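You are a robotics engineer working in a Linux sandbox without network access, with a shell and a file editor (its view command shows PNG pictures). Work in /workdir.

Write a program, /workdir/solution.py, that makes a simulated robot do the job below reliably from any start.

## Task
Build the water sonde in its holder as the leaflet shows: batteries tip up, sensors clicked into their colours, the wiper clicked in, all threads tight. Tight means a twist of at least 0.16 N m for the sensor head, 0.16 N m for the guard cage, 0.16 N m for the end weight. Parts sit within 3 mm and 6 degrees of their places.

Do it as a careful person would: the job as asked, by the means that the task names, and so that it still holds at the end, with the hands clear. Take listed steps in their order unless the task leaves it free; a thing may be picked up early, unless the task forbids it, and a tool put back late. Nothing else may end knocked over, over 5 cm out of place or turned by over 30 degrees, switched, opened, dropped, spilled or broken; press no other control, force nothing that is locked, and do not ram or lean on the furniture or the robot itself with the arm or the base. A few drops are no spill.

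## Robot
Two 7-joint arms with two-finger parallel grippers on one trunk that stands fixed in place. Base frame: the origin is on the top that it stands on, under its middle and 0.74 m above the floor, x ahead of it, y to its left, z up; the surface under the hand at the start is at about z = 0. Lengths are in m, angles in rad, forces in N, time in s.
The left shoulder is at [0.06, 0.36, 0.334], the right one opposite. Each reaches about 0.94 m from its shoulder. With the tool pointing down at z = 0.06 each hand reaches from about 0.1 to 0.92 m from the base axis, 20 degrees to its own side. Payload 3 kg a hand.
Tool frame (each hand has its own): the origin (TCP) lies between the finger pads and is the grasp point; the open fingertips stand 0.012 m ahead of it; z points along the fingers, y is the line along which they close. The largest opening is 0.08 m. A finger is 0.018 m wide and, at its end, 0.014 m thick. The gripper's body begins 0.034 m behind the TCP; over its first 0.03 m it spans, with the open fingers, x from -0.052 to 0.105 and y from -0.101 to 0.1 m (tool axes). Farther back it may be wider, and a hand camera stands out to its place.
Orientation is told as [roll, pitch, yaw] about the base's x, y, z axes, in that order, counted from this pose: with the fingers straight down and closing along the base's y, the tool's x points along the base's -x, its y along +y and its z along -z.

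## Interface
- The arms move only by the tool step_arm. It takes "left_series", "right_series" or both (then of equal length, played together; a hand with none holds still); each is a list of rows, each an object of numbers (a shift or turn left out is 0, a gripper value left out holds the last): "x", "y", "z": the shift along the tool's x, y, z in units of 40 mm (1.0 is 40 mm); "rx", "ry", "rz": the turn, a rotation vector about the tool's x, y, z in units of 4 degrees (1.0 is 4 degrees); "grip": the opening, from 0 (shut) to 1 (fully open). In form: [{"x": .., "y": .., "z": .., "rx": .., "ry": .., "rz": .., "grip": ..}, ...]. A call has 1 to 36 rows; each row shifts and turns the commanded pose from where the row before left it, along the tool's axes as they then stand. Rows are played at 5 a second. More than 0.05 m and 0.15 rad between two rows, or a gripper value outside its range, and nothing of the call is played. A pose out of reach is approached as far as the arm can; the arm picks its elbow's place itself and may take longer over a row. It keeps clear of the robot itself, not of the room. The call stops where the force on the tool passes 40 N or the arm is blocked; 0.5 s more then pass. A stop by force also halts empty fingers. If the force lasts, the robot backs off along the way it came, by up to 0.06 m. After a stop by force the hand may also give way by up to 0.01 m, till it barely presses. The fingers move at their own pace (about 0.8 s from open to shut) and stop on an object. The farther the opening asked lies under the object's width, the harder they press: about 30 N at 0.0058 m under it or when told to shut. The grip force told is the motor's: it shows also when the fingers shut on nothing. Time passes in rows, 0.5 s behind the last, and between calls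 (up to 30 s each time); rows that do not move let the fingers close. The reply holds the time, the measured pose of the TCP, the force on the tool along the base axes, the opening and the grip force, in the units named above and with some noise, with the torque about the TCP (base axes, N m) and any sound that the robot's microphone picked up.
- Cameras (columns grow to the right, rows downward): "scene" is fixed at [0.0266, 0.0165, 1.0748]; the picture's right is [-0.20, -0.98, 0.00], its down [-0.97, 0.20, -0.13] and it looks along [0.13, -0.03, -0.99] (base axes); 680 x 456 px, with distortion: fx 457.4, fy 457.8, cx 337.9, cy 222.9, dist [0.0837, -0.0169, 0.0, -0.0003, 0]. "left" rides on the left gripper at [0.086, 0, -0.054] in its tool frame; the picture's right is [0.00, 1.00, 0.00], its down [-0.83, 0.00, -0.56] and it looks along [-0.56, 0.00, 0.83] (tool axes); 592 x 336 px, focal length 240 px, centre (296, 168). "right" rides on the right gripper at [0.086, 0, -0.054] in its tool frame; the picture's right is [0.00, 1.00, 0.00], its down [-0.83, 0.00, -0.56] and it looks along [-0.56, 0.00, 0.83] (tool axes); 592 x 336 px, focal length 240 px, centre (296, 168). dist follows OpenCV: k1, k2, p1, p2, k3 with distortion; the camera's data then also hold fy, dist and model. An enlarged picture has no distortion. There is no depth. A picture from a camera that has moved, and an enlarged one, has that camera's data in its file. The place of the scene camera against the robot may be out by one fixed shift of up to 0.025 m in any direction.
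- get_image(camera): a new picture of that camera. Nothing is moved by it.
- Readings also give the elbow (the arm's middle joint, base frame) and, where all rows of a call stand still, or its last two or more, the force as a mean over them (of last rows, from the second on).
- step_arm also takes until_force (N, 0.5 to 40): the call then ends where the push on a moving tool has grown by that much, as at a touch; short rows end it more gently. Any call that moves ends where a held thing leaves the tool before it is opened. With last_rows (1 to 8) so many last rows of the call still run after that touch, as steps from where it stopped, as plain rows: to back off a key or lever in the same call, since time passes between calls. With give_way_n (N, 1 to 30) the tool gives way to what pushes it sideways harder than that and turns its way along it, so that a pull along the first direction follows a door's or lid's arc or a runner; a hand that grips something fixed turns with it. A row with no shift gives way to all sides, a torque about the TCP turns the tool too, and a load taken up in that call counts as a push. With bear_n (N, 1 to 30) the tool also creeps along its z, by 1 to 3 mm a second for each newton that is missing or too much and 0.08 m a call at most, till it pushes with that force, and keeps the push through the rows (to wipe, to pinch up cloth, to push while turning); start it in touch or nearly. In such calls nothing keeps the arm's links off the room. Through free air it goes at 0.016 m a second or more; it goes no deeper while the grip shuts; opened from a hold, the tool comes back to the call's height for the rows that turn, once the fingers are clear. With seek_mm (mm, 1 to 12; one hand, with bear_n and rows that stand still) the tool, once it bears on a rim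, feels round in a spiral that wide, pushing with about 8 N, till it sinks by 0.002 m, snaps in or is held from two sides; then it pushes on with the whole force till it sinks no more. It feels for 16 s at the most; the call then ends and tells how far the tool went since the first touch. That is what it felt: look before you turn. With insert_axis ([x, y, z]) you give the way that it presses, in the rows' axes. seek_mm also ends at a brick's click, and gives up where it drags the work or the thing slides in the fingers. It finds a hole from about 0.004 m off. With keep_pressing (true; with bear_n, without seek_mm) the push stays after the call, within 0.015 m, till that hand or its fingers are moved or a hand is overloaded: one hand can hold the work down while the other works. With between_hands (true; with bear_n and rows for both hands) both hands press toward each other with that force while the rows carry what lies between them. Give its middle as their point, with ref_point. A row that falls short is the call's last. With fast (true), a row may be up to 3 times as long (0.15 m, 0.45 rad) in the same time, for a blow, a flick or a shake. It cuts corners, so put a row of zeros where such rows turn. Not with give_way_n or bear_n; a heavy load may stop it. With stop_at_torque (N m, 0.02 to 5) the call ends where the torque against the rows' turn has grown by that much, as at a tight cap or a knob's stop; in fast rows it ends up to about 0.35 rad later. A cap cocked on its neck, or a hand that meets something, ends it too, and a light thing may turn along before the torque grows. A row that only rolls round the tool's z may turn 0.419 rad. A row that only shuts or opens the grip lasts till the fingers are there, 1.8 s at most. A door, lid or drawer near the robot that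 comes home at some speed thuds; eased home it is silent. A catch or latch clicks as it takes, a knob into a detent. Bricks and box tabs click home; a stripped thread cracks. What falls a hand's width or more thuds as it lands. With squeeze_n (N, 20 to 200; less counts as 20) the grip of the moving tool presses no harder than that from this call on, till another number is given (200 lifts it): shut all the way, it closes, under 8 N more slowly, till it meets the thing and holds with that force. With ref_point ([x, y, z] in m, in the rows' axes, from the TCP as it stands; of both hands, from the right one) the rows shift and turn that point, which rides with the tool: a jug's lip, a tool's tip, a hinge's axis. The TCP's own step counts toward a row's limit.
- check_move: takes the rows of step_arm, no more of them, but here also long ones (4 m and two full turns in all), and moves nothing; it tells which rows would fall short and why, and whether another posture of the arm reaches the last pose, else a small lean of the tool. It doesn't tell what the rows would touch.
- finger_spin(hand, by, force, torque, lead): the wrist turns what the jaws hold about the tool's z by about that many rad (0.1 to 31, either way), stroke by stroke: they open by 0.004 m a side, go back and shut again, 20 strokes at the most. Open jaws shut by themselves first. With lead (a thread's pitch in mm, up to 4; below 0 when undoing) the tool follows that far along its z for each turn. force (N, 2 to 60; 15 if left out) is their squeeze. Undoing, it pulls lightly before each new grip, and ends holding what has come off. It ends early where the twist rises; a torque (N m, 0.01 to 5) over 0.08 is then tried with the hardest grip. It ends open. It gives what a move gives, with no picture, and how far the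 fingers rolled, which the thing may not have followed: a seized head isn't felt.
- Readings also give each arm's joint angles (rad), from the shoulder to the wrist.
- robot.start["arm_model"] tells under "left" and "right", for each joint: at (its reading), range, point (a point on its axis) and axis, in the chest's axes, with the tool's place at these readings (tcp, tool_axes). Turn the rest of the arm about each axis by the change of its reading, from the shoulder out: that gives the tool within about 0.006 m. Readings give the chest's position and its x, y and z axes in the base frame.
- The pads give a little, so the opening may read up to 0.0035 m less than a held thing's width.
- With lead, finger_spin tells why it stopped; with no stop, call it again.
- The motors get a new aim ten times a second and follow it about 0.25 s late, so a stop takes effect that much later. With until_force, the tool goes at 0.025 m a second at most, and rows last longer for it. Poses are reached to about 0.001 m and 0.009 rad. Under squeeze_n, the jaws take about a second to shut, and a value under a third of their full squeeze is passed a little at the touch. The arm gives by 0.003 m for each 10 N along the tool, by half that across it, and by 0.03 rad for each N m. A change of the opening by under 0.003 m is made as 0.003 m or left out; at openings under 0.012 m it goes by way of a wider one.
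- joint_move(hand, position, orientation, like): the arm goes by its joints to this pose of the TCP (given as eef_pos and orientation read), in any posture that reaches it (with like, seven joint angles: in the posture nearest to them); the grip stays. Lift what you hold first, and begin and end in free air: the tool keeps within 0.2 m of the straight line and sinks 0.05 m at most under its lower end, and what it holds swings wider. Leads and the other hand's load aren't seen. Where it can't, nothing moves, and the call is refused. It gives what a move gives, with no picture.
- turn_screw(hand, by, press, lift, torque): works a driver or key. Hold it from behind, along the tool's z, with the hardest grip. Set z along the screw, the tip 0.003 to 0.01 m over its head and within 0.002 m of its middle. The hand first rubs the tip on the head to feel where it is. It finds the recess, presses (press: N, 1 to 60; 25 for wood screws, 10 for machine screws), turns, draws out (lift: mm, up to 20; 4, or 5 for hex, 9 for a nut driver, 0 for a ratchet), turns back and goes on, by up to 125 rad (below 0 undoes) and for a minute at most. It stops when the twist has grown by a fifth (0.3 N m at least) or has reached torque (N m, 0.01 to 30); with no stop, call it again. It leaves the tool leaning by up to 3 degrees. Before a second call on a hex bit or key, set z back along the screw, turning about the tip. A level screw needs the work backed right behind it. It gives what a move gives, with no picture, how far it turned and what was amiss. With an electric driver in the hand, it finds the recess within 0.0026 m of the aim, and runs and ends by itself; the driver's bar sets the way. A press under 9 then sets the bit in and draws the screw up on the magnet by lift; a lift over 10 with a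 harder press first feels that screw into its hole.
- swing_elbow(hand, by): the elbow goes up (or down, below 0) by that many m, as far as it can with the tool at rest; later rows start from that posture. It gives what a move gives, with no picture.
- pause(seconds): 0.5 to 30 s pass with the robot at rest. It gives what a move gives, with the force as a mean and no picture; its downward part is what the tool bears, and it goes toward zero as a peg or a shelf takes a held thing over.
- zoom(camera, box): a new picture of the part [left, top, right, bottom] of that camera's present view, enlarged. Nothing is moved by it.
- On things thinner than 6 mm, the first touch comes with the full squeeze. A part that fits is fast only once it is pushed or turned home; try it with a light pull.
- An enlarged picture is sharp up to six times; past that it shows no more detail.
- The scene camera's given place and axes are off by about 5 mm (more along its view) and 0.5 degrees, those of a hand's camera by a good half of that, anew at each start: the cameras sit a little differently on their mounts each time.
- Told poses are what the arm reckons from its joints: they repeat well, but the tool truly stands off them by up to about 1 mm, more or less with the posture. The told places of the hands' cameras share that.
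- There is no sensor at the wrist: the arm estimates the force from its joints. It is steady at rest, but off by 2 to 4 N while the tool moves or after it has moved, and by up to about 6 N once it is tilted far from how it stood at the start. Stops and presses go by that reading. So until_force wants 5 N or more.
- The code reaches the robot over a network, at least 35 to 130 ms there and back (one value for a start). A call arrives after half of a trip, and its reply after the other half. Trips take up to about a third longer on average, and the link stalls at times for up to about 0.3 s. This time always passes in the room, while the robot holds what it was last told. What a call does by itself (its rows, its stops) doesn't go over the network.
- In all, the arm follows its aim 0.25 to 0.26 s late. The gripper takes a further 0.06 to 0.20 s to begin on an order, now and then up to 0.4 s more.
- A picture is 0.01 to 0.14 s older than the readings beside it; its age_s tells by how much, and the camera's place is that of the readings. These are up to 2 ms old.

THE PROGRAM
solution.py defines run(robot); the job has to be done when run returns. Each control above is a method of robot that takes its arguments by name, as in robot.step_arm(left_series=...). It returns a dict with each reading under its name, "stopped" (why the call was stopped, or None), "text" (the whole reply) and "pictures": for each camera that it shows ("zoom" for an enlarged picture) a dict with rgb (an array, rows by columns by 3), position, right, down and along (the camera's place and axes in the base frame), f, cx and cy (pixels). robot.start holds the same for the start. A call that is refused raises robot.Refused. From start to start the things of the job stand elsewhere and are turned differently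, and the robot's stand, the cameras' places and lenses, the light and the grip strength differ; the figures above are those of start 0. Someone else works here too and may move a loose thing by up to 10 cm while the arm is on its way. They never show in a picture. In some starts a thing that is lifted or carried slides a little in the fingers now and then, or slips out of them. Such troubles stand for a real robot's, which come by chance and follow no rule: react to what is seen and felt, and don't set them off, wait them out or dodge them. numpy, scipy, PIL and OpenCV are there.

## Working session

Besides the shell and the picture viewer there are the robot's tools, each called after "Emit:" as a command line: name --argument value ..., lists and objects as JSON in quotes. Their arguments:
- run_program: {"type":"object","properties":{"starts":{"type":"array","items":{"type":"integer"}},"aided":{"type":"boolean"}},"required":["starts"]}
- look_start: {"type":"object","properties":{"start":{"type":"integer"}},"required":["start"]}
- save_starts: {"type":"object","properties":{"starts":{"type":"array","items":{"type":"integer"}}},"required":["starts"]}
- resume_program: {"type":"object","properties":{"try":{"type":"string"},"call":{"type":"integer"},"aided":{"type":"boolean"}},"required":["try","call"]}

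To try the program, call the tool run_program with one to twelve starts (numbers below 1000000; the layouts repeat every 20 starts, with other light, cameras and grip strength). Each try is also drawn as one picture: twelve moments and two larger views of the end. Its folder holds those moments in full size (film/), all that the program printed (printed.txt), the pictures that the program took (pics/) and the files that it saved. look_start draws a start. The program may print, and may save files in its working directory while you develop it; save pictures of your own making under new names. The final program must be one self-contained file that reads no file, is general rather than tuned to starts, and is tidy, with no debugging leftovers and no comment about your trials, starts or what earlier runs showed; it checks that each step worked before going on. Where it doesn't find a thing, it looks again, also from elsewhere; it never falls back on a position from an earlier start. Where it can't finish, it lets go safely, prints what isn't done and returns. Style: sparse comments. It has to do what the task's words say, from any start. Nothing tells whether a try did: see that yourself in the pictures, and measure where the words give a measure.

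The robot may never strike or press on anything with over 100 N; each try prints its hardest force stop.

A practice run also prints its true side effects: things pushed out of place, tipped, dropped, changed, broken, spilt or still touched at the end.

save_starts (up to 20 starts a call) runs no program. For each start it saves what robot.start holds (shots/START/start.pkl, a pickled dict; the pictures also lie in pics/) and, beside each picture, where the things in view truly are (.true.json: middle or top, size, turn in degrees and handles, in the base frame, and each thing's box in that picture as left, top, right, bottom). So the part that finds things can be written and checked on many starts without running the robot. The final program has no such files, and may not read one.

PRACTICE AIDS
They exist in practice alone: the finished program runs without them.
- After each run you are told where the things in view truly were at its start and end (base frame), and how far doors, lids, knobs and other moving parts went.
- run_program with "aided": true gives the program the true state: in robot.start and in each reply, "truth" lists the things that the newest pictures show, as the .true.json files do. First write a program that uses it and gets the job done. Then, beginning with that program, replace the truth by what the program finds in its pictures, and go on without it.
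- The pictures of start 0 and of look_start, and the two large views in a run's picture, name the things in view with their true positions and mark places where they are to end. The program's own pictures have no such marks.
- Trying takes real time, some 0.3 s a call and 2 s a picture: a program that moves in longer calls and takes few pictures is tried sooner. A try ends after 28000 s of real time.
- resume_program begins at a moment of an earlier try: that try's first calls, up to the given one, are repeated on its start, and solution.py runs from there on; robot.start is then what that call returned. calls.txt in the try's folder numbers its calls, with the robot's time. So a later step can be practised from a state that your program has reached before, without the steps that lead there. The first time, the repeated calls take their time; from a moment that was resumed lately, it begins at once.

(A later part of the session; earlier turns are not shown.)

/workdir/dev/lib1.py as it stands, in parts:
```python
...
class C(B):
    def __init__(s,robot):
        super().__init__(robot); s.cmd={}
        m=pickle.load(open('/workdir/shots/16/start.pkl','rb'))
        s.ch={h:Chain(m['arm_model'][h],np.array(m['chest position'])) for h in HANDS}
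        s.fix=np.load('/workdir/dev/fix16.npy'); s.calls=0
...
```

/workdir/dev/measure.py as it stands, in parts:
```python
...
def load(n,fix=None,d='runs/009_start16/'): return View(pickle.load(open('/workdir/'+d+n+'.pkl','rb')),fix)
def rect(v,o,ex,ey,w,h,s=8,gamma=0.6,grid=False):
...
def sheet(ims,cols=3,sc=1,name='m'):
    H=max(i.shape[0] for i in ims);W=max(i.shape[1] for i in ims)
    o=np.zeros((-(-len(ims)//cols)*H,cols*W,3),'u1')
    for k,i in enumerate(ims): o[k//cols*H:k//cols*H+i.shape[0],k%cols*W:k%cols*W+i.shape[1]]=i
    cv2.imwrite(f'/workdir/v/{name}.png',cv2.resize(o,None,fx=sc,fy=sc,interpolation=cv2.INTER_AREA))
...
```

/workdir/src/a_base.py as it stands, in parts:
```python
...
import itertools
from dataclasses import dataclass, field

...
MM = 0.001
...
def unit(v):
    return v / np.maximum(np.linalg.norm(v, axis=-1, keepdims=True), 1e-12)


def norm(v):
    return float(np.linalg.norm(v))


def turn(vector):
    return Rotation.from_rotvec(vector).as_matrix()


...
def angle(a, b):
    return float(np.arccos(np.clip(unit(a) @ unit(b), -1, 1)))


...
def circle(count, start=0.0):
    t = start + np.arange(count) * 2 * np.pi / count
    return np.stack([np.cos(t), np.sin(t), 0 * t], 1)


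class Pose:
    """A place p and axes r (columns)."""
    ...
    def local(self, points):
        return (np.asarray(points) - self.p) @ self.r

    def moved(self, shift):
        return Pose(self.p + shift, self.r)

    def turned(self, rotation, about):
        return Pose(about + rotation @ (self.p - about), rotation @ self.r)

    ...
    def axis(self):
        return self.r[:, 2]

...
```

View /workdir/v/m.png

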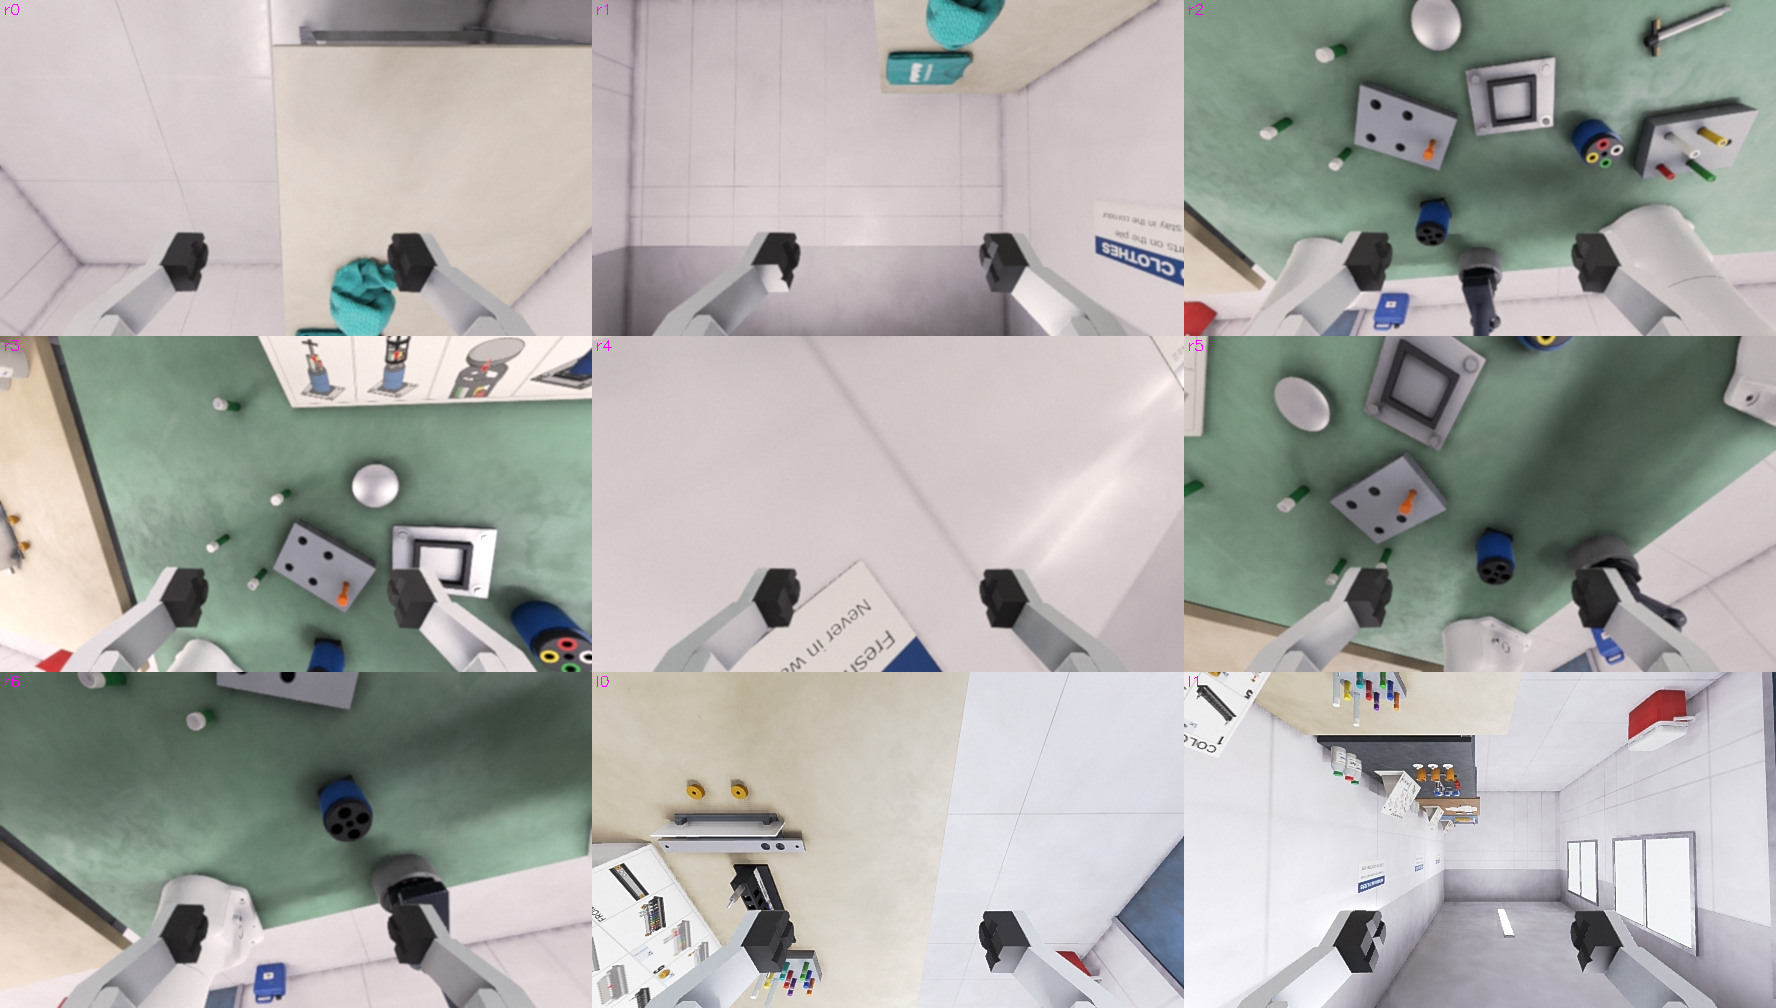

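```bash
cd /workdir && cat dev/m1.py dev/m2.py; python3 -c "
import numpy as np; print(np.load('dev/fix16.npy')*1000)"; ls runs/009_start16/*.pkl | xargs -n1 basename | tr '\n' ' '
```

```text
exec(open('/workdir/dev/measure.py').read())
ims=[]; R=np.radians
def F(name,model,x0,sig,fix,cam=False,**k):
    V=[load(f'{name}{k}',fix) for k in range(3)]; d=[]
    x=fit(V,model,x0,sig,draw=d,cam=cam,**k); ims.append(d[1]); print(name,x*1000); return x
def head(x):
    c=circle(4)*x[3]
    return upright([x[0],x[1],0],x[2]),[(0,x[5],.029),(x[5],.0575,x[6])],[],[(a,b,.058,x[4]) for a,b,_ in c]+[(a,b,.058,x[7]) for a,b,_ in c]
x=F('sensor',head,[.225,.011,R(-64),.0165,.008,.046,.0255,.005]+[0]*6,[3e-3,3e-3,.05,1e-3,5e-4,1e-3,5e-4,3e-4]+[3e-3]*3+[5e-3]*3,None,True)
fix=x[-6:]; np.save('/workdir/dev/fix16.npy',fix)
def holder(x):
    h=x[5];t=x[6];o=x[7];i=x[8];m=(o+i)/2;w=(o-i)/2;zc=(h+t)/2;zh=(t-h)/2
    return upright([x[0],x[1],0],x[2]),[],[((0,0,h/2),(x[3],x[4],h/2))]+[((s*m,0,zc),(w,o,zh)) for s in(-1,1)]+[((0,s*m,zc),(o,w,zh)) for s in(-1,1)],[]
F('holder',holder,[.381,.052,0,.05,.06,.005,.016,.034,.026],[3e-3,3e-3,.02]+[2e-3]*6,fix)
def housing(x):
    c=circle(4,x[10])*x[3]
    return upright([x[0],x[1],0],x[2]),[(x[8],x[5],.029),(x[5],.0735,x[6])],[((0,0,x[8]/2),(x[9],x[9],x[8]/2))],[(a,b,.074,x[4]) for a,b,_ in c]+[(0,0,.074,x[7])]
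F('battery',housing,[.455,.181,R(134),.0153,.0077,.062,.0255,.0048,.012,.025,0],[3e-3,3e-3,.05,1e-3,5e-4,1e-3,5e-4,3e-4,1e-3,1e-3,.05],fix)
F('green',lambda x:(upright([x[0],x[1],0]),[(0,x[2],x[4]),(x[2],x[3],x[4])],[],[]),[.264,.23,.034,.049,.007],[2e-3,2e-3,3e-3,1e-3,5e-4],fix)
F('drying',lambda x:(upright([x[0],x[1],0]),[(x[6],x[2],x[4]),(x[2],x[3],x[5])],[],[]),[.388,.28,.056,.066,.004,.007,.023],[2e-3,2e-3,3e-3,1e-3,5e-4,5e-4,1e-4],fix)
F('end',lambda x:(upright([x[0],x[1],0]),[(0,x[2],.0255),(x[2],x[3],x[4])],[],[]),[.349,-.14,.008,.017,.029],[2e-3,2e-3,1e-3,2e-3,5e-4],fix)
def lie(x,y,z,yaw,tilt=0,roll=0): return Pose([x,y,z],turn(Z*yaw)@turn(Y*(np.pi/2-tilt))@turn(Z*roll))
F('guard',lambda x:(lie(x[0],x[1],.029,x[2]),[(-x[3],-x[3]+x[4],.029),(-x[3]+x[4],x[3]-x[5],.029),(x[3]-x[5],x[3],.029)],[],[]),[.46,-.02,R(20),.049,.017,.017],[2e-3,2e-3,.03,1e-3,3e-3,3e-3],fix,reaches=(4,3,2,1,.6,.6))
F('wiper',lambda x:(lie(x[0],x[1],.006,x[2],.03),[(-.047,x[3],x[4]),(x[3],x[5],x[6]),(x[5],x[7],x[8])],[((0,0,x[9]),(.0025,x[10],.002))],[]),[.304,-.238,R(-2),-.036,.004,.035,.0055,.047,.007,.037,.022],[2e-3,2e-3,.03]+[1e-3]*8,fix)
sheet(ims,3,.8)
exec(open('/workdir/dev/measure.py').read())
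ims=[]; R=np.radians; fix=np.load('/workdir/dev/fix16.npy')
def F(name,model,x0,sig,fix,cam=False,show=True,**k):
    V=[load(f'{name}{k}',fix) for k in range(3)]; d=[]
    x=fit(V,model,x0,sig,draw=d,cam=cam,**k)
    if show: ims.extend(d[:show])
    print(name,x*1000); return x
def holder(x):
    h=x[5];t=x[6];o=x[7];i=x[8];m=(o+i)/2;w=(o-i)/2;zc=(h+t)/2;zh=(t-h)/2
    return upright([x[0],x[1],0],x[2]),[],[((0,0,h/2),(x[3],x[4],h/2))]+[((s*m,0,zc),(w,o,zh)) for s in(-1,1)]+[((0,s*m,zc),(o,w,zh)) for s in(-1,1)],[]
for h,t in((.006,.018),(.008,.02),(.01,.022)):
  F('holder',holder,[.379,.051,0,.049,.06,h,t,.033,.025],[3e-3,3e-3,.02]+[2e-3]*6,fix,show=3*(h==.008))
F('green',lambda x:(upright([x[0],x[1],0]),[(0,x[2],x[4]),(x[2],x[3],x[4])],[],[]),[.383,.182,.034,.049,.007],[2e-3,2e-3,3e-3,1e-3,5e-4],fix,show=1)
F('drying',lambda x:(upright([x[0],x[1],0]),[(x[2],x[3],x[5]),(.03,x[2],x[4])],[],[(.022,.045,x[6],x[7]),(-.022,.045,x[6],x[7])]),[.388,.28,.056,.066,.004,.007,.023,.008],[2e-3,2e-3,3e-3,1e-3,5e-4,5e-4,1e-3,1e-3],fix,show=1)
ims.append(rect(load('drying0',fix),[.388,.325,.023],X,Y,148,84,4))
ims.append(rect(load('oxygen1',fix),[.452,-.267,.029],X,Y,148,84,4))
ims.append(rect(load('wiper0',fix),[.304,-.238,.007],X,Y,110,60,5))
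ims.append(rect(load('end0',fix),[.349,-.14,.018],X,Y,110,66,5,1.5))
sheet(ims,3,.8)
[-0.38251446 -0.34390145 -0.55698288  2.47997569  1.65891462  1.6997253 ]
battery0.pkl battery1.pkl battery2.pkl drying0.pkl drying1.pkl drying2.pkl end0.pkl end1.pkl end2.pkl green0.pkl green1.pkl green2.pkl guard0.pkl guard1.pkl guard2.pkl holder0.pkl holder1.pkl holder2.pkl leaf0.pkl leaf1.pkl leaf2.pkl oxygen0.pkl oxygen1.pkl oxygen2.pkl scene.pkl sensor0.pkl sensor1.pkl sensor2.pkl wiper0.pkl wiper1.pkl wiper2.pkl 
```

```bash
cd /workdir && cat > src/b_shapes.py <<'E'


# ---------------------------------------------------------------- shapes

class Drum:
    """A cylinder along z, in mm. With no height it is a mark on a face."""

    def __init__(self, low, high, radius, colour, at=(0, 0, 0), sharp=True):
        self.mark, self.colour, self.sharp = high == low, colour, sharp
        self.centre = np.array([at[0], at[1], (low + high) / 2]) * MM
        self.half = np.array([radius, radius, (high - low) / 2 + (0.1 / radius if self.mark else 0)]) * MM

    def span(self, eye, rays, shrink):
        """Where each ray enters and leaves."""
        eye, (radius, _, half) = eye - self.centre, self.half - shrink
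        a = rays[:, 0] ** 2 + rays[:, 1] ** 2
        b = rays[:, :2] @ eye[:2]
        square = b * b - a * (eye[:2] @ eye[:2] - radius ** 2)
        root = np.sqrt(np.maximum(square, 0))
        middle, spread = -eye[2] / rays[:, 2], half / abs(rays[:, 2])
        return np.maximum((-b - root) / a, middle - spread), np.minimum((-b + root) / a, middle + spread)

    def edges(self, eye):
        """Points on the rims and flanks as seen from the eye, and the edges' directions."""
        eye, (radius, _, half) = eye - self.centre, self.half
        bearing = np.arctan2(eye[1], eye[0])
        ring = circle(int(np.clip(radius / MM * 3, 16, 48)), bearing)
        points = [ring * radius + Z * z for z in ([half] if self.mark else [-half, half])]
        along = [np.cross(Z, ring)] * len(points)
        if not self.mark:
            heights = np.linspace(-half, half, int(np.clip(half / MM, 6, 16)))[1:-1, None] * Z
            for side in (-1, 1):
                flank = circle(1, bearing + side * np.arccos(min(1, radius / max(norm(eye[:2]), 1e-9))))
                points.append(flank * radius + heights)
                along.append(np.tile(Z, (len(heights), 1)))
        return np.vstack(points) + self.centre, np.vstack(along)

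    def skin(self, step):
        radius, _, half = self.half
        points = [circle(int(max(8, 6.3 * radius / step))) * radius + Z * z for z in spaced(-half, half, step)]
        for r in spaced(0, radius, step)[:-1]:
            points += [circle(1 + int(6.3 * r / step)) * r + Z * z for z in (-half, half)]
        return np.vstack(points) + self.centre


class Box:
    """A box between two corners, in mm."""
    mark = False

    def __init__(self, low, high, colour, sharp=True):
        self.centre = (np.array(low) + high) / 2 * MM
        self.half = abs(np.array(high) - low) / 2 * MM
        self.colour, self.sharp = colour, sharp

    def span(self, eye, rays, shrink):
        middle, spread = (self.centre - eye) / rays, (self.half - shrink) / abs(rays)
        return (middle - spread).max(1), (middle + spread).min(1)

    def edges(self, eye):
        points, along = [], []
        for k, direction in enumerate(np.eye(3)):
            run = np.linspace(-0.75, 0.75, int(np.clip(self.half[k] / MM / 2, 2, 14)))[:, None] * direction
            for corner in itertools.product((-1.0, 1.0), repeat=2):
                points.append(self.centre + self.half * (np.insert(corner, k, 0) + run))
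                along.append(np.tile(direction, (len(run), 1)))
        return np.vstack(points), np.vstack(along)

    def skin(self, step):
        points = np.stack(np.meshgrid(*[spaced(-h, h, step) for h in self.half]), -1).reshape(-1, 3)
        return points[(abs(points) > self.half - 1e-9).any(1)] + self.centre


def spaced(low, high, step):
    return np.linspace(low, high, 1 + int(np.ceil(abs(high - low) / step)))


def cast(solids, eye, rays, shrink=0.0):
    """How far each ray gets, and the index of the solid that it meets (-1 for none)."""
    rays = np.where(abs(rays) < 1e-9, 1e-9, rays)
    depth, index = np.full(len(rays), np.inf), np.full(len(rays), -1)
    for k, solid in enumerate(solids):
        near, far = solid.span(eye, rays, shrink)
        hit = (near < far) & (near > 0) & (near < depth)
        depth[hit], index[hit] = near[hit], k
    return depth, index


@dataclass(eq=False)
class Kind:
    """A sort of thing. Its frame stands in its foot, with z along it. Figures in mm."""
    solids: list
    length: float
    cue: str                 # the colour that a search starts from
    period: float = 0.0      # turn about z after which it looks the same; 0: round
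    grip: float = 0.0        # where the TCP is when it is held from its top
    sides: tuple = ()        # where it can be held when it lies
    lying: tuple = ()        # heights of its axis at foot and top when it lies
    stands: tuple = (1,)     # 1: it can stand on its foot, -1: on its top

    def __post_init__(self):
        self.length, self.grip = self.length * MM, self.grip * MM
        self.bodies = [s for s in self.solids if not s.mark]
        self.skin = np.vstack([s.skin(0.006 if s.half.max() < 0.045 else 0.01) for s in self.bodies])
        self.middle = Z * self.length / 2
        self.size = float(np.linalg.norm(self.skin - self.middle, axis=1).max())

    def width(self, low, high):
        """The largest diameter between two heights."""
        drums = [s for s in self.bodies if isinstance(s, Drum)]
        return 2 * max([s.half[0] for s in drums if abs(s.centre[2] - (low + high) / 2) < s.half[2] + abs(high - low) / 2],
                       default=0.0)


def sensor(colour, length):
    solids = [Drum(0, 10.5, 3.8, "any"), Drum(10.5, 26, 6, "dark"), Drum(26, length, 6, colour),
              Drum(length, length, 3.3, "black", sharp=False)]
    return Kind(solids, length, colour, grip=length - 4, sides=(19,), lying=(6, 6), stands=())


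def block(height, holes):
    solids = [Box((-68, -48, 0), (68, 48, height), "grey")]
    return Kind(solids + [Drum(height, height, r, "black", (x, y), sharp=False) for x, y, r in holes], height, "grey", np.pi)


SENSOR_COLOURS = ("red", "yellow", "green", "white")
CELL_HOLES, SENSOR_HOLES = circle(4) * 15.4, circle(4) * 16.6

HOLDER = Kind([Box((-49.1, -59.8, 0), (49.1, 59.8, 9.5), "grey")]
              + [Box((s * 26, -33.15, 9.5), (s * 33.15, 33.15, 20.85), "black") for s in (-1, 1)]
              + [Box((-33.15, s * 26, 9.5), (33.15, s * 33.15, 20.85), "black") for s in (-1, 1)], 21, "grey", np.pi)
HOUSING = Kind([Box((-24.15, -24.15, 0), (24.15, 24.15, 14.4), "black"), Drum(14.4, 62.7, 29, "blue"),
                Drum(62.7, 74, 25.75, "black"), Drum(74, 74, 4.55, "black")]
               + [Drum(74, 74, 7.3, "black", at) for at in CELL_HOLES],
               74, "blue", np.pi / 2, grip=54, sides=(28,), lying=(29, 29), stands=(1, -1))
CAPSULE = Kind([Drum(0, 52, 4, "orange"), Drum(52, 61, 6.9, "orange")],
               61, "orange", grip=61, sides=(16,), lying=(4, 7.3), stands=(-1,))
BATTERY = Kind([Drum(0, 36.4, 7, "green"), Drum(36.4, 49.2, 7, "white")],
               50, "green", grip=48, sides=(11,), lying=(7, 7), stands=(1, -1))
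HEAD = Kind([Drum(0, 46.6, 29, "blue"), Drum(46.6, 58, 25.8, "black")]
            + [Drum(58, 58, 7.7, colour, at) for at, colour in zip(SENSOR_HOLES, SENSOR_COLOURS)]
            + [Drum(58, 58, 5, "black", at) for at in SENSOR_HOLES],
            58, "blue", 2 * np.pi, grip=40, sides=(12,), lying=(29, 29), stands=(1, -1))
SENSORS = [sensor(colour, length) for colour, length in zip(SENSOR_COLOURS, (53, 61, 69, 77))]
WIPER = Kind([Drum(0, 11, 3.76, "white"), Drum(11, 82, 5.08, "white"), Drum(82, 94, 6.7, "black"),
              Box((-22, -2.5, 82), (22, 2.5, 86), "black")],
             94, "black", np.pi, grip=95, sides=(40, 25), lying=(4.8, 7), stands=(-1,))
CAGE = Kind([Drum(0, 18, 29, "black"), Drum(18, 80.5, 29, "any", sharp=False), Drum(80.5, 98.5, 29, "black")],
            98.5, "black", grip=94, sides=(10,), lying=(29, 29))
WEIGHT = Kind([Drum(0, 7.7, 25.5, "any"), Drum(7.7, 17.7, 29.2, "any"), Drum(17.7, 17.7, 27, "white", sharp=False)],
              20, "white", grip=21.5, stands=(1, -1))
CELL_BLOCK = block(23, [(x, y, 7.5) for x in (-45, 0) for y in (-28, 28)])
SENSOR_BLOCK = block(29, [])
E
python3 - <<'E'
exec(open('/workdir/dev/measure.py').read())
fix=np.load('/workdir/dev/fix16.npy')
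ims=[rect(load('drying0',fix),[.388,.325,.023],-Y,X,150,110,4),rect(load('oxygen1',fix),[.452,-.267,.029],turn(Z*np.radians(-95))@X,turn(Z*np.radians(-5))@X,150,110,4),
rect(load('wiper0',fix),[.304,-.238,.007],X,Y,120,88,5),rect(load('end0',fix),[.349,-.14,.018],X,Y,120,88,5,1.2),rect(load('end1',fix),[.349,-.14,.018],X,Y,120,88,5,1.2),rect(load('holder0',fix),[.379,.0505,.0208],Y,X,150,110,4,1)]
sheet(ims,3,1)
E
```

```text
(no output)
```

View /workdir/v/m.png

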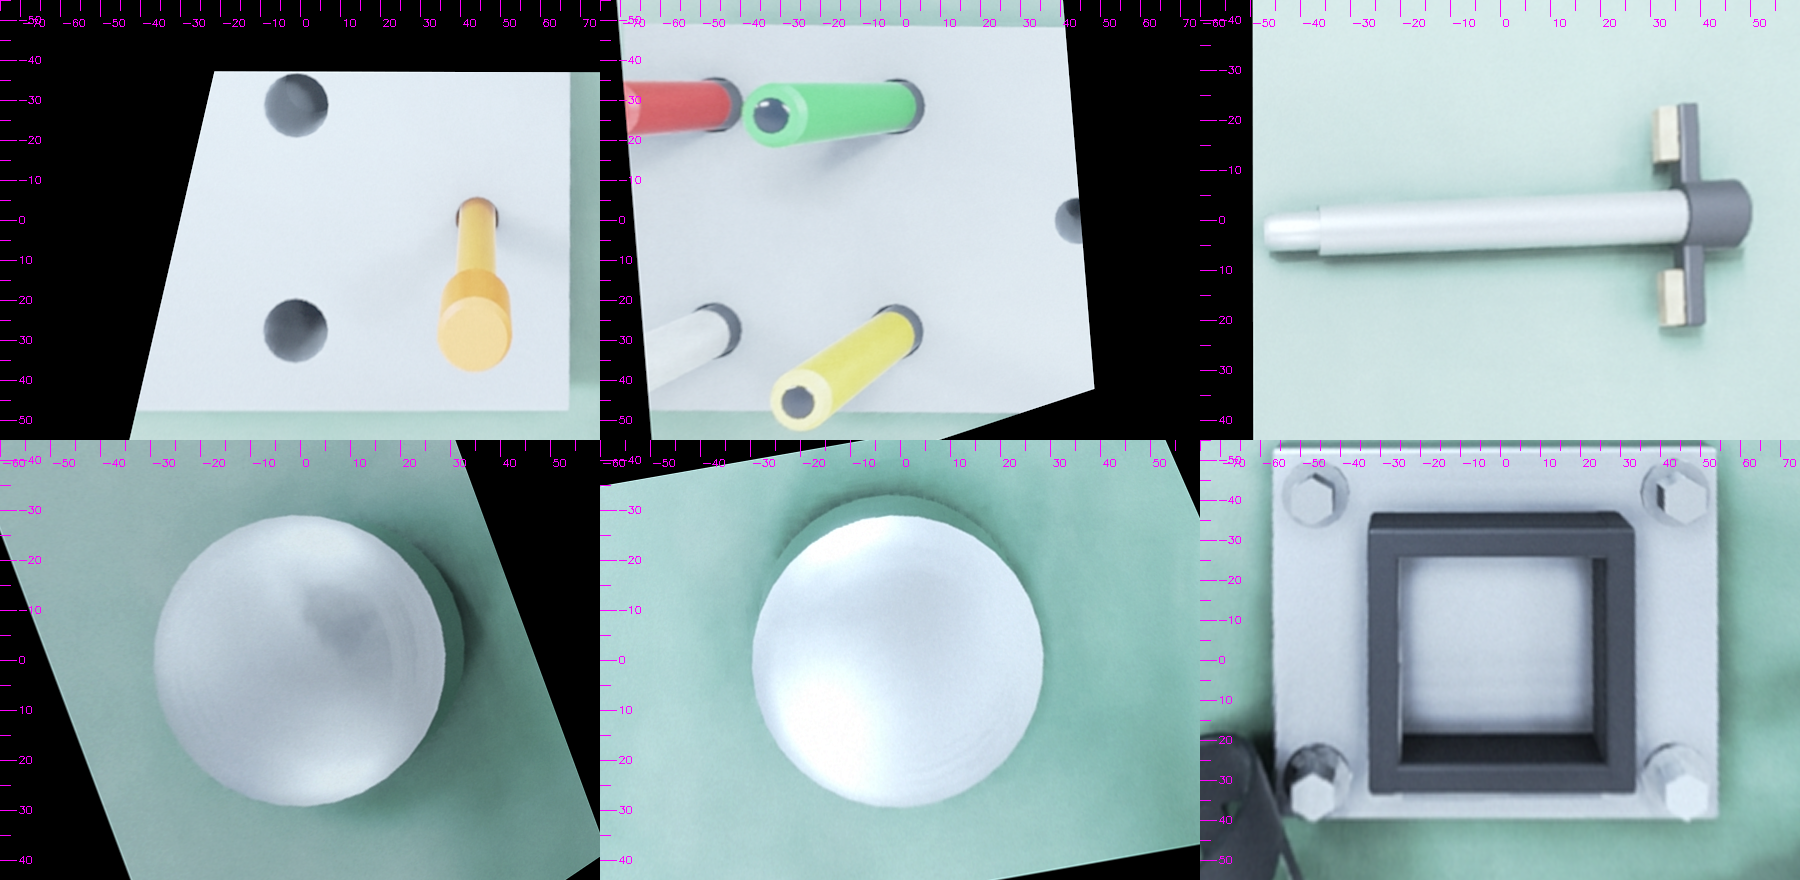

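```bash
cd /workdir && sed -i 's/^from dataclasses import dataclass, field$/from dataclasses import dataclass\nfrom functools import cached_property/' src/a_base.py && cat > src/c_vision.py <<'E'


# ---------------------------------------------------------------- pictures

# Mean and spread of log(red / green), log(blue / green) and log(brightness / mat's), white-balanced on the mat.
MAT_TINT = np.array([-0.27, -0.2], np.float32)
PALETTE = {"mat": ((-0.27, -0.2, -0.1), (0.07, 0.07, 0.5)),
           "black": ((0.0, 0.05, -1.2), (0.12, 0.14, 0.4)),
           "grey": ((0.0, 0.03, 0.1), (0.08, 0.09, 0.35)),
           "blue": ((-0.8, 0.6, -0.6), (0.45, 0.25, 0.5)),
           "green": ((-0.85, -0.55, -0.6), (0.3, 0.2, 0.5)),
           "red": ((0.9, 0.05, -0.4), (0.35, 0.12, 0.5)),
           "yellow": ((0.1, -0.9, -0.2), (0.09, 0.4, 0.5)),
           "orange": ((0.5, -0.7, -0.1), (0.16, 0.35, 0.5))}
LOOKS = {**{name: k for k, name in enumerate(PALETTE)}, "white": 2, "dark": 1, "any": -1}
UNSURE = 0.25


class View:
    """A picture without distortion, with the place of its camera."""

    def __init__(self, rgb, eye, f, centre):
        self.rgb, self.eye, self.f, self.centre = rgb, eye, f, np.array(centre, float)
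        self.size = np.array(rgb.shape[1::-1])
        self.hidden = np.zeros(rgb.shape[:2], np.uint8)
        self.hidden[[0, -1]] = self.hidden[:, [0, -1]] = 1
        self.screens = []

    @classmethod
    def of(cls, picture):
        axes = Rotation.from_matrix(np.array([picture["right"], picture["down"], picture["along"]]).T)
        return cls(picture["rgb"], Pose(picture["position"], axes.as_matrix()), picture["f"],
                   (picture["cx"] - 0.5, picture["cy"] - 0.5))

    def project(self, points):
        seen = self.eye.local(points)
        return seen[..., :2] / np.maximum(seen[..., 2:], 1e-3) * self.f + self.centre

    def rays(self, pixels):
        return np.insert((pixels - self.centre) / self.f, 2, 1, -1) @ self.eye.r.T

    def cells(self, points):
        """The flat index of the pixel on which each point falls."""
        pixels = np.clip(self.project(points) + 0.5, 0, self.size - 1).astype(np.int32)
        return pixels[..., 1] * self.size[0] + pixels[..., 0]

    def shows(self, points):
        return self.hidden.ravel()[self.cells(points)] == 0

    def hide(self, points, grow=0.0):
        """Leave the outline of these points out of later searches."""
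        points = points[self.eye.local(points)[:, 2] > 0.01]
        if len(points) > 2:
            hull = cv2.convexHull(np.clip(self.project(points), -9000, 9000).astype(np.int32))
            cv2.fillConvexPoly(self.hidden, hull, 1)
            width = 2 * grow * self.f / self.eye.local(points)[:, 2].mean()
            cv2.polylines(self.hidden, [hull], True, 1, max(1, int(width)))

    @cached_property
    def tones(self):
        return cv2.GaussianBlur(np.log(self.rgb.astype(np.float32) + 20), (0, 0), 0.8)

    @cached_property
    def odds(self):
        """For each pixel, how likely each colour of the palette is, from 0 to 255."""
        light = np.log(cv2.GaussianBlur(self.rgb.astype(np.float32), (0, 0), 0.7) + 8).reshape(-1, 3)
        marks = np.stack([light[:, 0] - light[:, 1], light[:, 2] - light[:, 1], light.mean(1)], 1)
        some = marks[::23][(self.rgb.reshape(-1, 3)[::23, 1] > 30)]
        mat = some[(some[:, 0] < -0.1) & (some[:, 1] < 0.03) & (some[:, 0] + some[:, 1] < -0.25)]
        if len(mat) > 50:
            marks -= np.median(mat, 0) - np.append(MAT_TINT, np.float32(0))
        else:
            marks[:, 2] -= 5
        odds = np.empty((len(marks), len(PALETTE)), np.uint8)
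        for at in range(0, len(marks), 200000):
            part = marks[at:at + 200000]
            fits = np.stack([(1 + (((part - np.float32(mean)) / np.float32(spread)) ** 2).sum(1) / 6) ** -5
                             for mean, spread in PALETTE.values()], 1)
            odds[at:at + 200000] = 255 * fits / fits.sum(1, keepdims=True)
        return odds


def table_view(tiles):
    """Joins pictures from one place into a view straight down, at a millimetre a pixel on the table."""
    eye = Pose(tiles[0].eye.p, np.array([-Y, -X, -Z]).T)
    rgb = np.zeros((950, 1600, 3), np.uint8)
    whole = View(rgb, eye, eye.p[2] / MM, (800 - eye.p[1] / MM, 930 - eye.p[0] / MM))
    whole.hidden[:] = 1
    corners = np.float32([[0, 0], [1600, 0], [1600, 950], [0, 950]])
    for tile in tiles:
        warp = cv2.getPerspectiveTransform(np.float32(tile.project(eye.p + whole.rays(corners))), corners)
        inside = cv2.warpPerspective(1 - tile.hidden, warp, (1600, 950), flags=cv2.INTER_NEAREST) > 0
        rgb[inside] = cv2.warpPerspective(tile.rgb, warp, (1600, 950))[inside]
        whole.hidden[inside] = 0
    whole.hidden[[0, -1]] = whole.hidden[:, [0, -1]] = 1
    return whole


# ---------------------------------------------------------------- finding things by their colours

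class Stencil:
    """Sample points of a thing as one view would show it: their colours, and pairs that straddle its edges."""

    def __init__(self, view, kind, pose, step):
        pixels = view.project(pose(kind.skin[::3]))
        pitch = step * view.f / max(view.eye.local(pose(kind.middle))[2], 0.03)
        low, high = pixels.min(0) - 3 * pitch, pixels.max(0) + 3 * pitch
        pitch = max(pitch, (high - low).max() / 110)
        grid = np.stack(np.meshgrid(*[np.arange(a, b, pitch) for a, b in zip(low, high)]), -1)
        rays = view.rays(grid.reshape(-1, 2))
        depth, index = cast(kind.solids, pose.local(view.eye.p), rays @ pose.r)
        looks = np.array([LOOKS[s.colour] for s in kind.solids] + [-2])[index]
        rng = np.random.default_rng(0)

        def points(cells, at):
            return view.eye.p + rays[cells] * depth[at, None] - pose.p

        self.groups = []
        for look in np.unique(looks[looks >= 0]):
            cells = rng.permutation(np.flatnonzero(looks == look))
            self.groups.append((look, points(cells[:36], cells[:36]), np.sqrt(len(cells) / (looks >= 0).sum())))
        number = np.arange(len(looks)).reshape(grid.shape[:2])
        a = np.concatenate([number[2:].ravel(), number[:, 2:].ravel()])
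        b = np.concatenate([number[:-2].ravel(), number[:, :-2].ravel()])
        a, b = np.where(looks[a] > looks[b], [a, b], [b, a])
        straddle = rng.permutation(np.flatnonzero((looks[a] >= 0) & (looks[a] != looks[b])))[:60]
        self.pairs = points(a[straddle], a[straddle]), points(b[straddle], a[straddle])

    def scores(self, view, places, floor=0.0):
        """How well the thing fits at each place, from 0 to 1."""
        hidden, tones = view.hidden.ravel(), view.tones.reshape(-1, 3)
        total = sum(weight for _, _, weight in self.groups)
        logs, live = np.zeros(len(places)), np.arange(len(places))
        if total == 0 or len(self.pairs[0]) == 0:
            return logs
        for look, points, weight in self.groups:
            cells = view.cells(places[live, None] + points)
            share = np.where(hidden[cells], UNSURE, view.odds[cells, look] / 255).mean(1)
            logs[live] += 0.6 * weight / total * np.log(share + 0.02)
            live = live[logs[live] > np.log(floor + 1e-6)]
        inner, outer = (view.cells(places[live, None] + points) for points in self.pairs)
        contrast = np.minimum(abs(tones[inner] - tones[outer]).max(2) / 0.22, 1) ** 2
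        contrast = np.where(hidden[inner] | hidden[outer], UNSURE, contrast).mean(1)
        result = np.zeros(len(places))
        result[live] = np.exp(logs[live]) * (contrast + 0.02) ** 0.6
        return result


def grid_round(middle, reach, step):
    line = np.arange(-np.ceil(reach / step), np.ceil(reach / step) + 1) * step
    grid = np.stack(np.broadcast_arrays(line[:, None], line, 0.0), -1).reshape(-1, 3)
    return middle + grid[np.linalg.norm(grid, axis=1) <= reach + step / 2]


def search(view, kind, poses, places, step, count=4):
    """The best fits as (score, pose): each pose is tried with its middle over each of the places."""
    far = max(norm(view.eye.p - places.mean(0)), 0.1)
    patches = np.unique(np.round((places[:, :2] - places[:, :2].mean(0)) / (0.3 * far)), axis=0, return_inverse=True)[1].ravel()
    found = []
    for patch in range(patches.max() + 1):
        here = places[patches == patch]
        for pose in poses:
            feet = (here - pose.r @ kind.middle) * [1, 1, 0] + Z * pose.p[2]
            scores = Stencil(view, kind, Pose(feet.mean(0), pose.r), step * 0.6).scores(view, feet, 0.3)
            for _ in range(min(count, 3)):
                best = scores.argmax()
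                if scores[best] > 0.2:
                    found.append((scores[best], Pose(feet[best], pose.r)))
                scores[np.linalg.norm(feet - feet[best], axis=1) < 3 * step] = 0
    chosen = []
    for score, pose in sorted(found, key=lambda fit: -fit[0]):
        twins = [p for p in chosen if norm(p(kind.middle) - pose(kind.middle)) < 3 * step and angle(p.axis, pose.axis) < 1]
        if not twins and len(chosen) < count:
            chosen.append(pose)
    return sorted((polish(view, kind, pose, step) for pose in chosen), key=lambda fit: -fit[0])


def polish(view, kind, pose, step):
    turns = kind.period > 0 or abs(pose.axis[2]) < 0.9
    score = 0.0
    for part in (0.5, 0.25):
        fits = []
        for yaw in np.array([-1, 0, 1] if turns else [0]) * min(0.3, 1.2 * step / kind.size) * part:
            tried = pose.turned(turn(Z * yaw), pose(kind.middle))
            feet = grid_round(tried.p, 2.3 * step * part, step * part)
            scores = Stencil(view, kind, tried, min(step * 0.45, 0.0025)).scores(view, feet)
            fits.append((scores.max(), Pose(feet[scores.argmax()], tried.r)))
        score, pose = max(fits, key=lambda fit: fit[0])
    return score, pose


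# ---------------------------------------------------------------- measuring things by their edges

def nudged(pose, kind, change, axes):
    """The pose shifted by change[:3] and turned about its middle by change[3:], both along the given axes."""
    return pose.turned(turn(axes @ change[3:]), pose(kind.middle)).moved(axes @ change[:3])


def outline(view, kind, pose):
    """Edge points of the thing that the view shows, in the thing's frame, and their directions."""
    eye = pose.local(view.eye.p)
    edges = [solid.edges(eye) for solid in kind.solids if solid.sharp]
    points, along = (np.vstack(part) for part in zip(*edges))
    seen = cast(kind.bodies, eye, points - eye, 0.25 * MM)[0] >= 1
    for solids, place in view.screens:
        seen &= cast(solids, place.local(view.eye.p), (pose(points) - view.eye.p) @ place.r, -0.7 * MM)[0] >= 1
    pixels = view.project(pose(points))
    seen &= ((pixels > 5) & (pixels < view.size - 6)).all(1)
    return points[seen], along[seen]


def edge_offsets(view, points, along, reach):
    """For each point: the edge's normal in the picture (per mm), how far off the edge is (mm), and its weight."""
    pixels = view.project(points)
    scale = view.f * MM / view.eye.local(points)[:, 2]
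    normals = unit(view.project(points + 1e-4 * along) - pixels)[:, ::-1] * [1, -1]
    span = np.ceil(reach * scale.mean())
    steps = np.arange(-span - 1.5, span + 2, 0.5)
    spots = (pixels[:, None] + steps[:, None] * normals[:, None]).astype(np.float32)
    profile = cv2.remap(view.tones, spots[..., 0], spots[..., 1], cv2.INTER_LINEAR, borderMode=cv2.BORDER_REPLICATE)
    slope = np.linalg.norm(profile[:, 2:] - profile[:, :-2], axis=2)
    peaks = (slope[:, 1:-1] >= slope[:, :-2]) & (slope[:, 1:-1] >= slope[:, 2:])
    k = (peaks * slope[:, 1:-1] * np.exp(-0.5 * (steps[2:-2] / span) ** 2)).argmax(1) + 1
    i = np.arange(len(k))
    before, top, after = slope[i, k - 1], slope[i, k], slope[i, k + 1]
    offsets = steps[k + 1] + 0.25 * (before - after) / np.minimum(before - 2 * top + after, -1e-6)
    return normals / scale[:, None], offsets / scale, peaks[i, k - 1] * np.minimum(top / 0.1, 1) ** 2


def fit_edges(views, kind, pose, slack, axes=np.eye(3), reach=3.0, mount_slack=None):
    """Fits a thing's edges; slack tells how far it may shift (mm) and turn (degrees) along the axes.

    Returns the pose, the share of its edges that were found there and, with mount_slack, the cameras' common error.
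    """
    slack = np.concatenate([slack, np.zeros(6) if mount_slack is None else mount_slack]) * np.repeat([MM, np.pi / 180] * 2, 3)
    free = np.flatnonzero(slack)
    eyes, state, share = [view.eye for view in views], np.zeros(12), 0.0

    def apply(x):
        for view, eye in zip(views, eyes):
            view.eye = eye @ Pose(x[6:9], turn(x[9:]))
        return nudged(pose, kind, x[:6], axes)

    for span in (reach, reach * 0.7, max(reach * 0.4, 1.0), 0.8, 0.6, 0.6):
        rows, offsets, weights = [], [], []
        for view in views:
            placed = apply(state)
            points, along = outline(view, kind, placed)
            if len(points) > 3:
                pixels = view.project(placed(points))
                normals, offset, weight = edge_offsets(view, placed(points), along @ placed.r.T, span)
                shifts = [view.project(apply(state + 1e-3 * slack * np.eye(12)[k])(points)) - pixels for k in free]
                rows.append((np.array(shifts) * normals).sum(2).T / 1e-3)
                offsets.append(offset)
                weights.append(weight)
        if not rows:
            break
        rows, offsets, weights, change = np.vstack(rows), np.hstack(offsets), np.hstack(weights), np.zeros(len(free))
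        for _ in range(6):
            w = weights / (1 + ((offsets - rows @ change) / (0.3 * span)) ** 2) ** 2 / 0.5 ** 2
            change = np.linalg.solve(rows.T @ (rows * w[:, None]) + np.eye(len(free)),
                                     rows.T @ (w * offsets) - state[free] / slack[free])
        state[free] += change * slack[free]
        share = float((np.sqrt(weights) * (abs(offsets - rows @ change) < 0.35)).mean())
    return apply(state), share, Pose(state[6:9], turn(state[9:]))
E
cat > dev/load.py <<'E'
import pickle,time,glob,sys
for f in sorted(glob.glob('/workdir/src/[a-z]_*.py')): exec(compile(open(f).read(),f,'exec'))
np.set_printoptions(precision=2,suppress=True,linewidth=160)
def sheet(ims,cols=3,sc=1,name='m'):
    H=max(i.shape[0] for i in ims);W=max(i.shape[1] for i in ims)
    o=np.zeros((-(-len(ims)//cols)*H,cols*W,3),'u1')
    for k,i in enumerate(ims): o[k//cols*H:k//cols*H+i.shape[0],k%cols*W:k%cols*W+i.shape[1]]=i
    cv2.imwrite(f'/workdir/v/{name}.png',cv2.resize(o,None,fx=sc,fy=sc,interpolation=cv2.INTER_AREA))
def draw(im,view,kind,pose,col=(0,0,255),r=12):
    pts,_=outline(view,kind,pose)
    for p in view.project(pose(pts)): cv2.circle(im,tuple((p*16).astype(int).tolist()),r,col,-1,cv2.LINE_AA,4)
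def classes(v):
    cols=np.array([(90,140,90),(0,0,0),(220,220,220),(255,60,0),(0,255,0),(0,0,255),(0,255,255),(0,140,255)])
    return ((v.odds/255.)@cols).reshape(*v.rgb.shape).astype('u1')
E
cat > dev/t1.py <<'E'
exec(open('/workdir/dev/load.py').read())
ims=[]
for s in (20,22,25):
    d=pickle.load(open(f'/workdir/data/{s}.pkl','rb'))
    t=time.time(); v=table_view([View.of(t) for t in d['tiles']]); c=classes(v); print(time.time()-t)
    ims.append(c[280:900,300:1300])
    h=View.of(d['hand'][2]); ims.append(np.vstack([h.rgb[:310,:,::-1],classes(h)[:310]]))
sheet(ims,2,0.8)
E
python3 dev/t1.py
```

```text
0.6241343021392822
0.5383703708648682
0.5776393413543701
```

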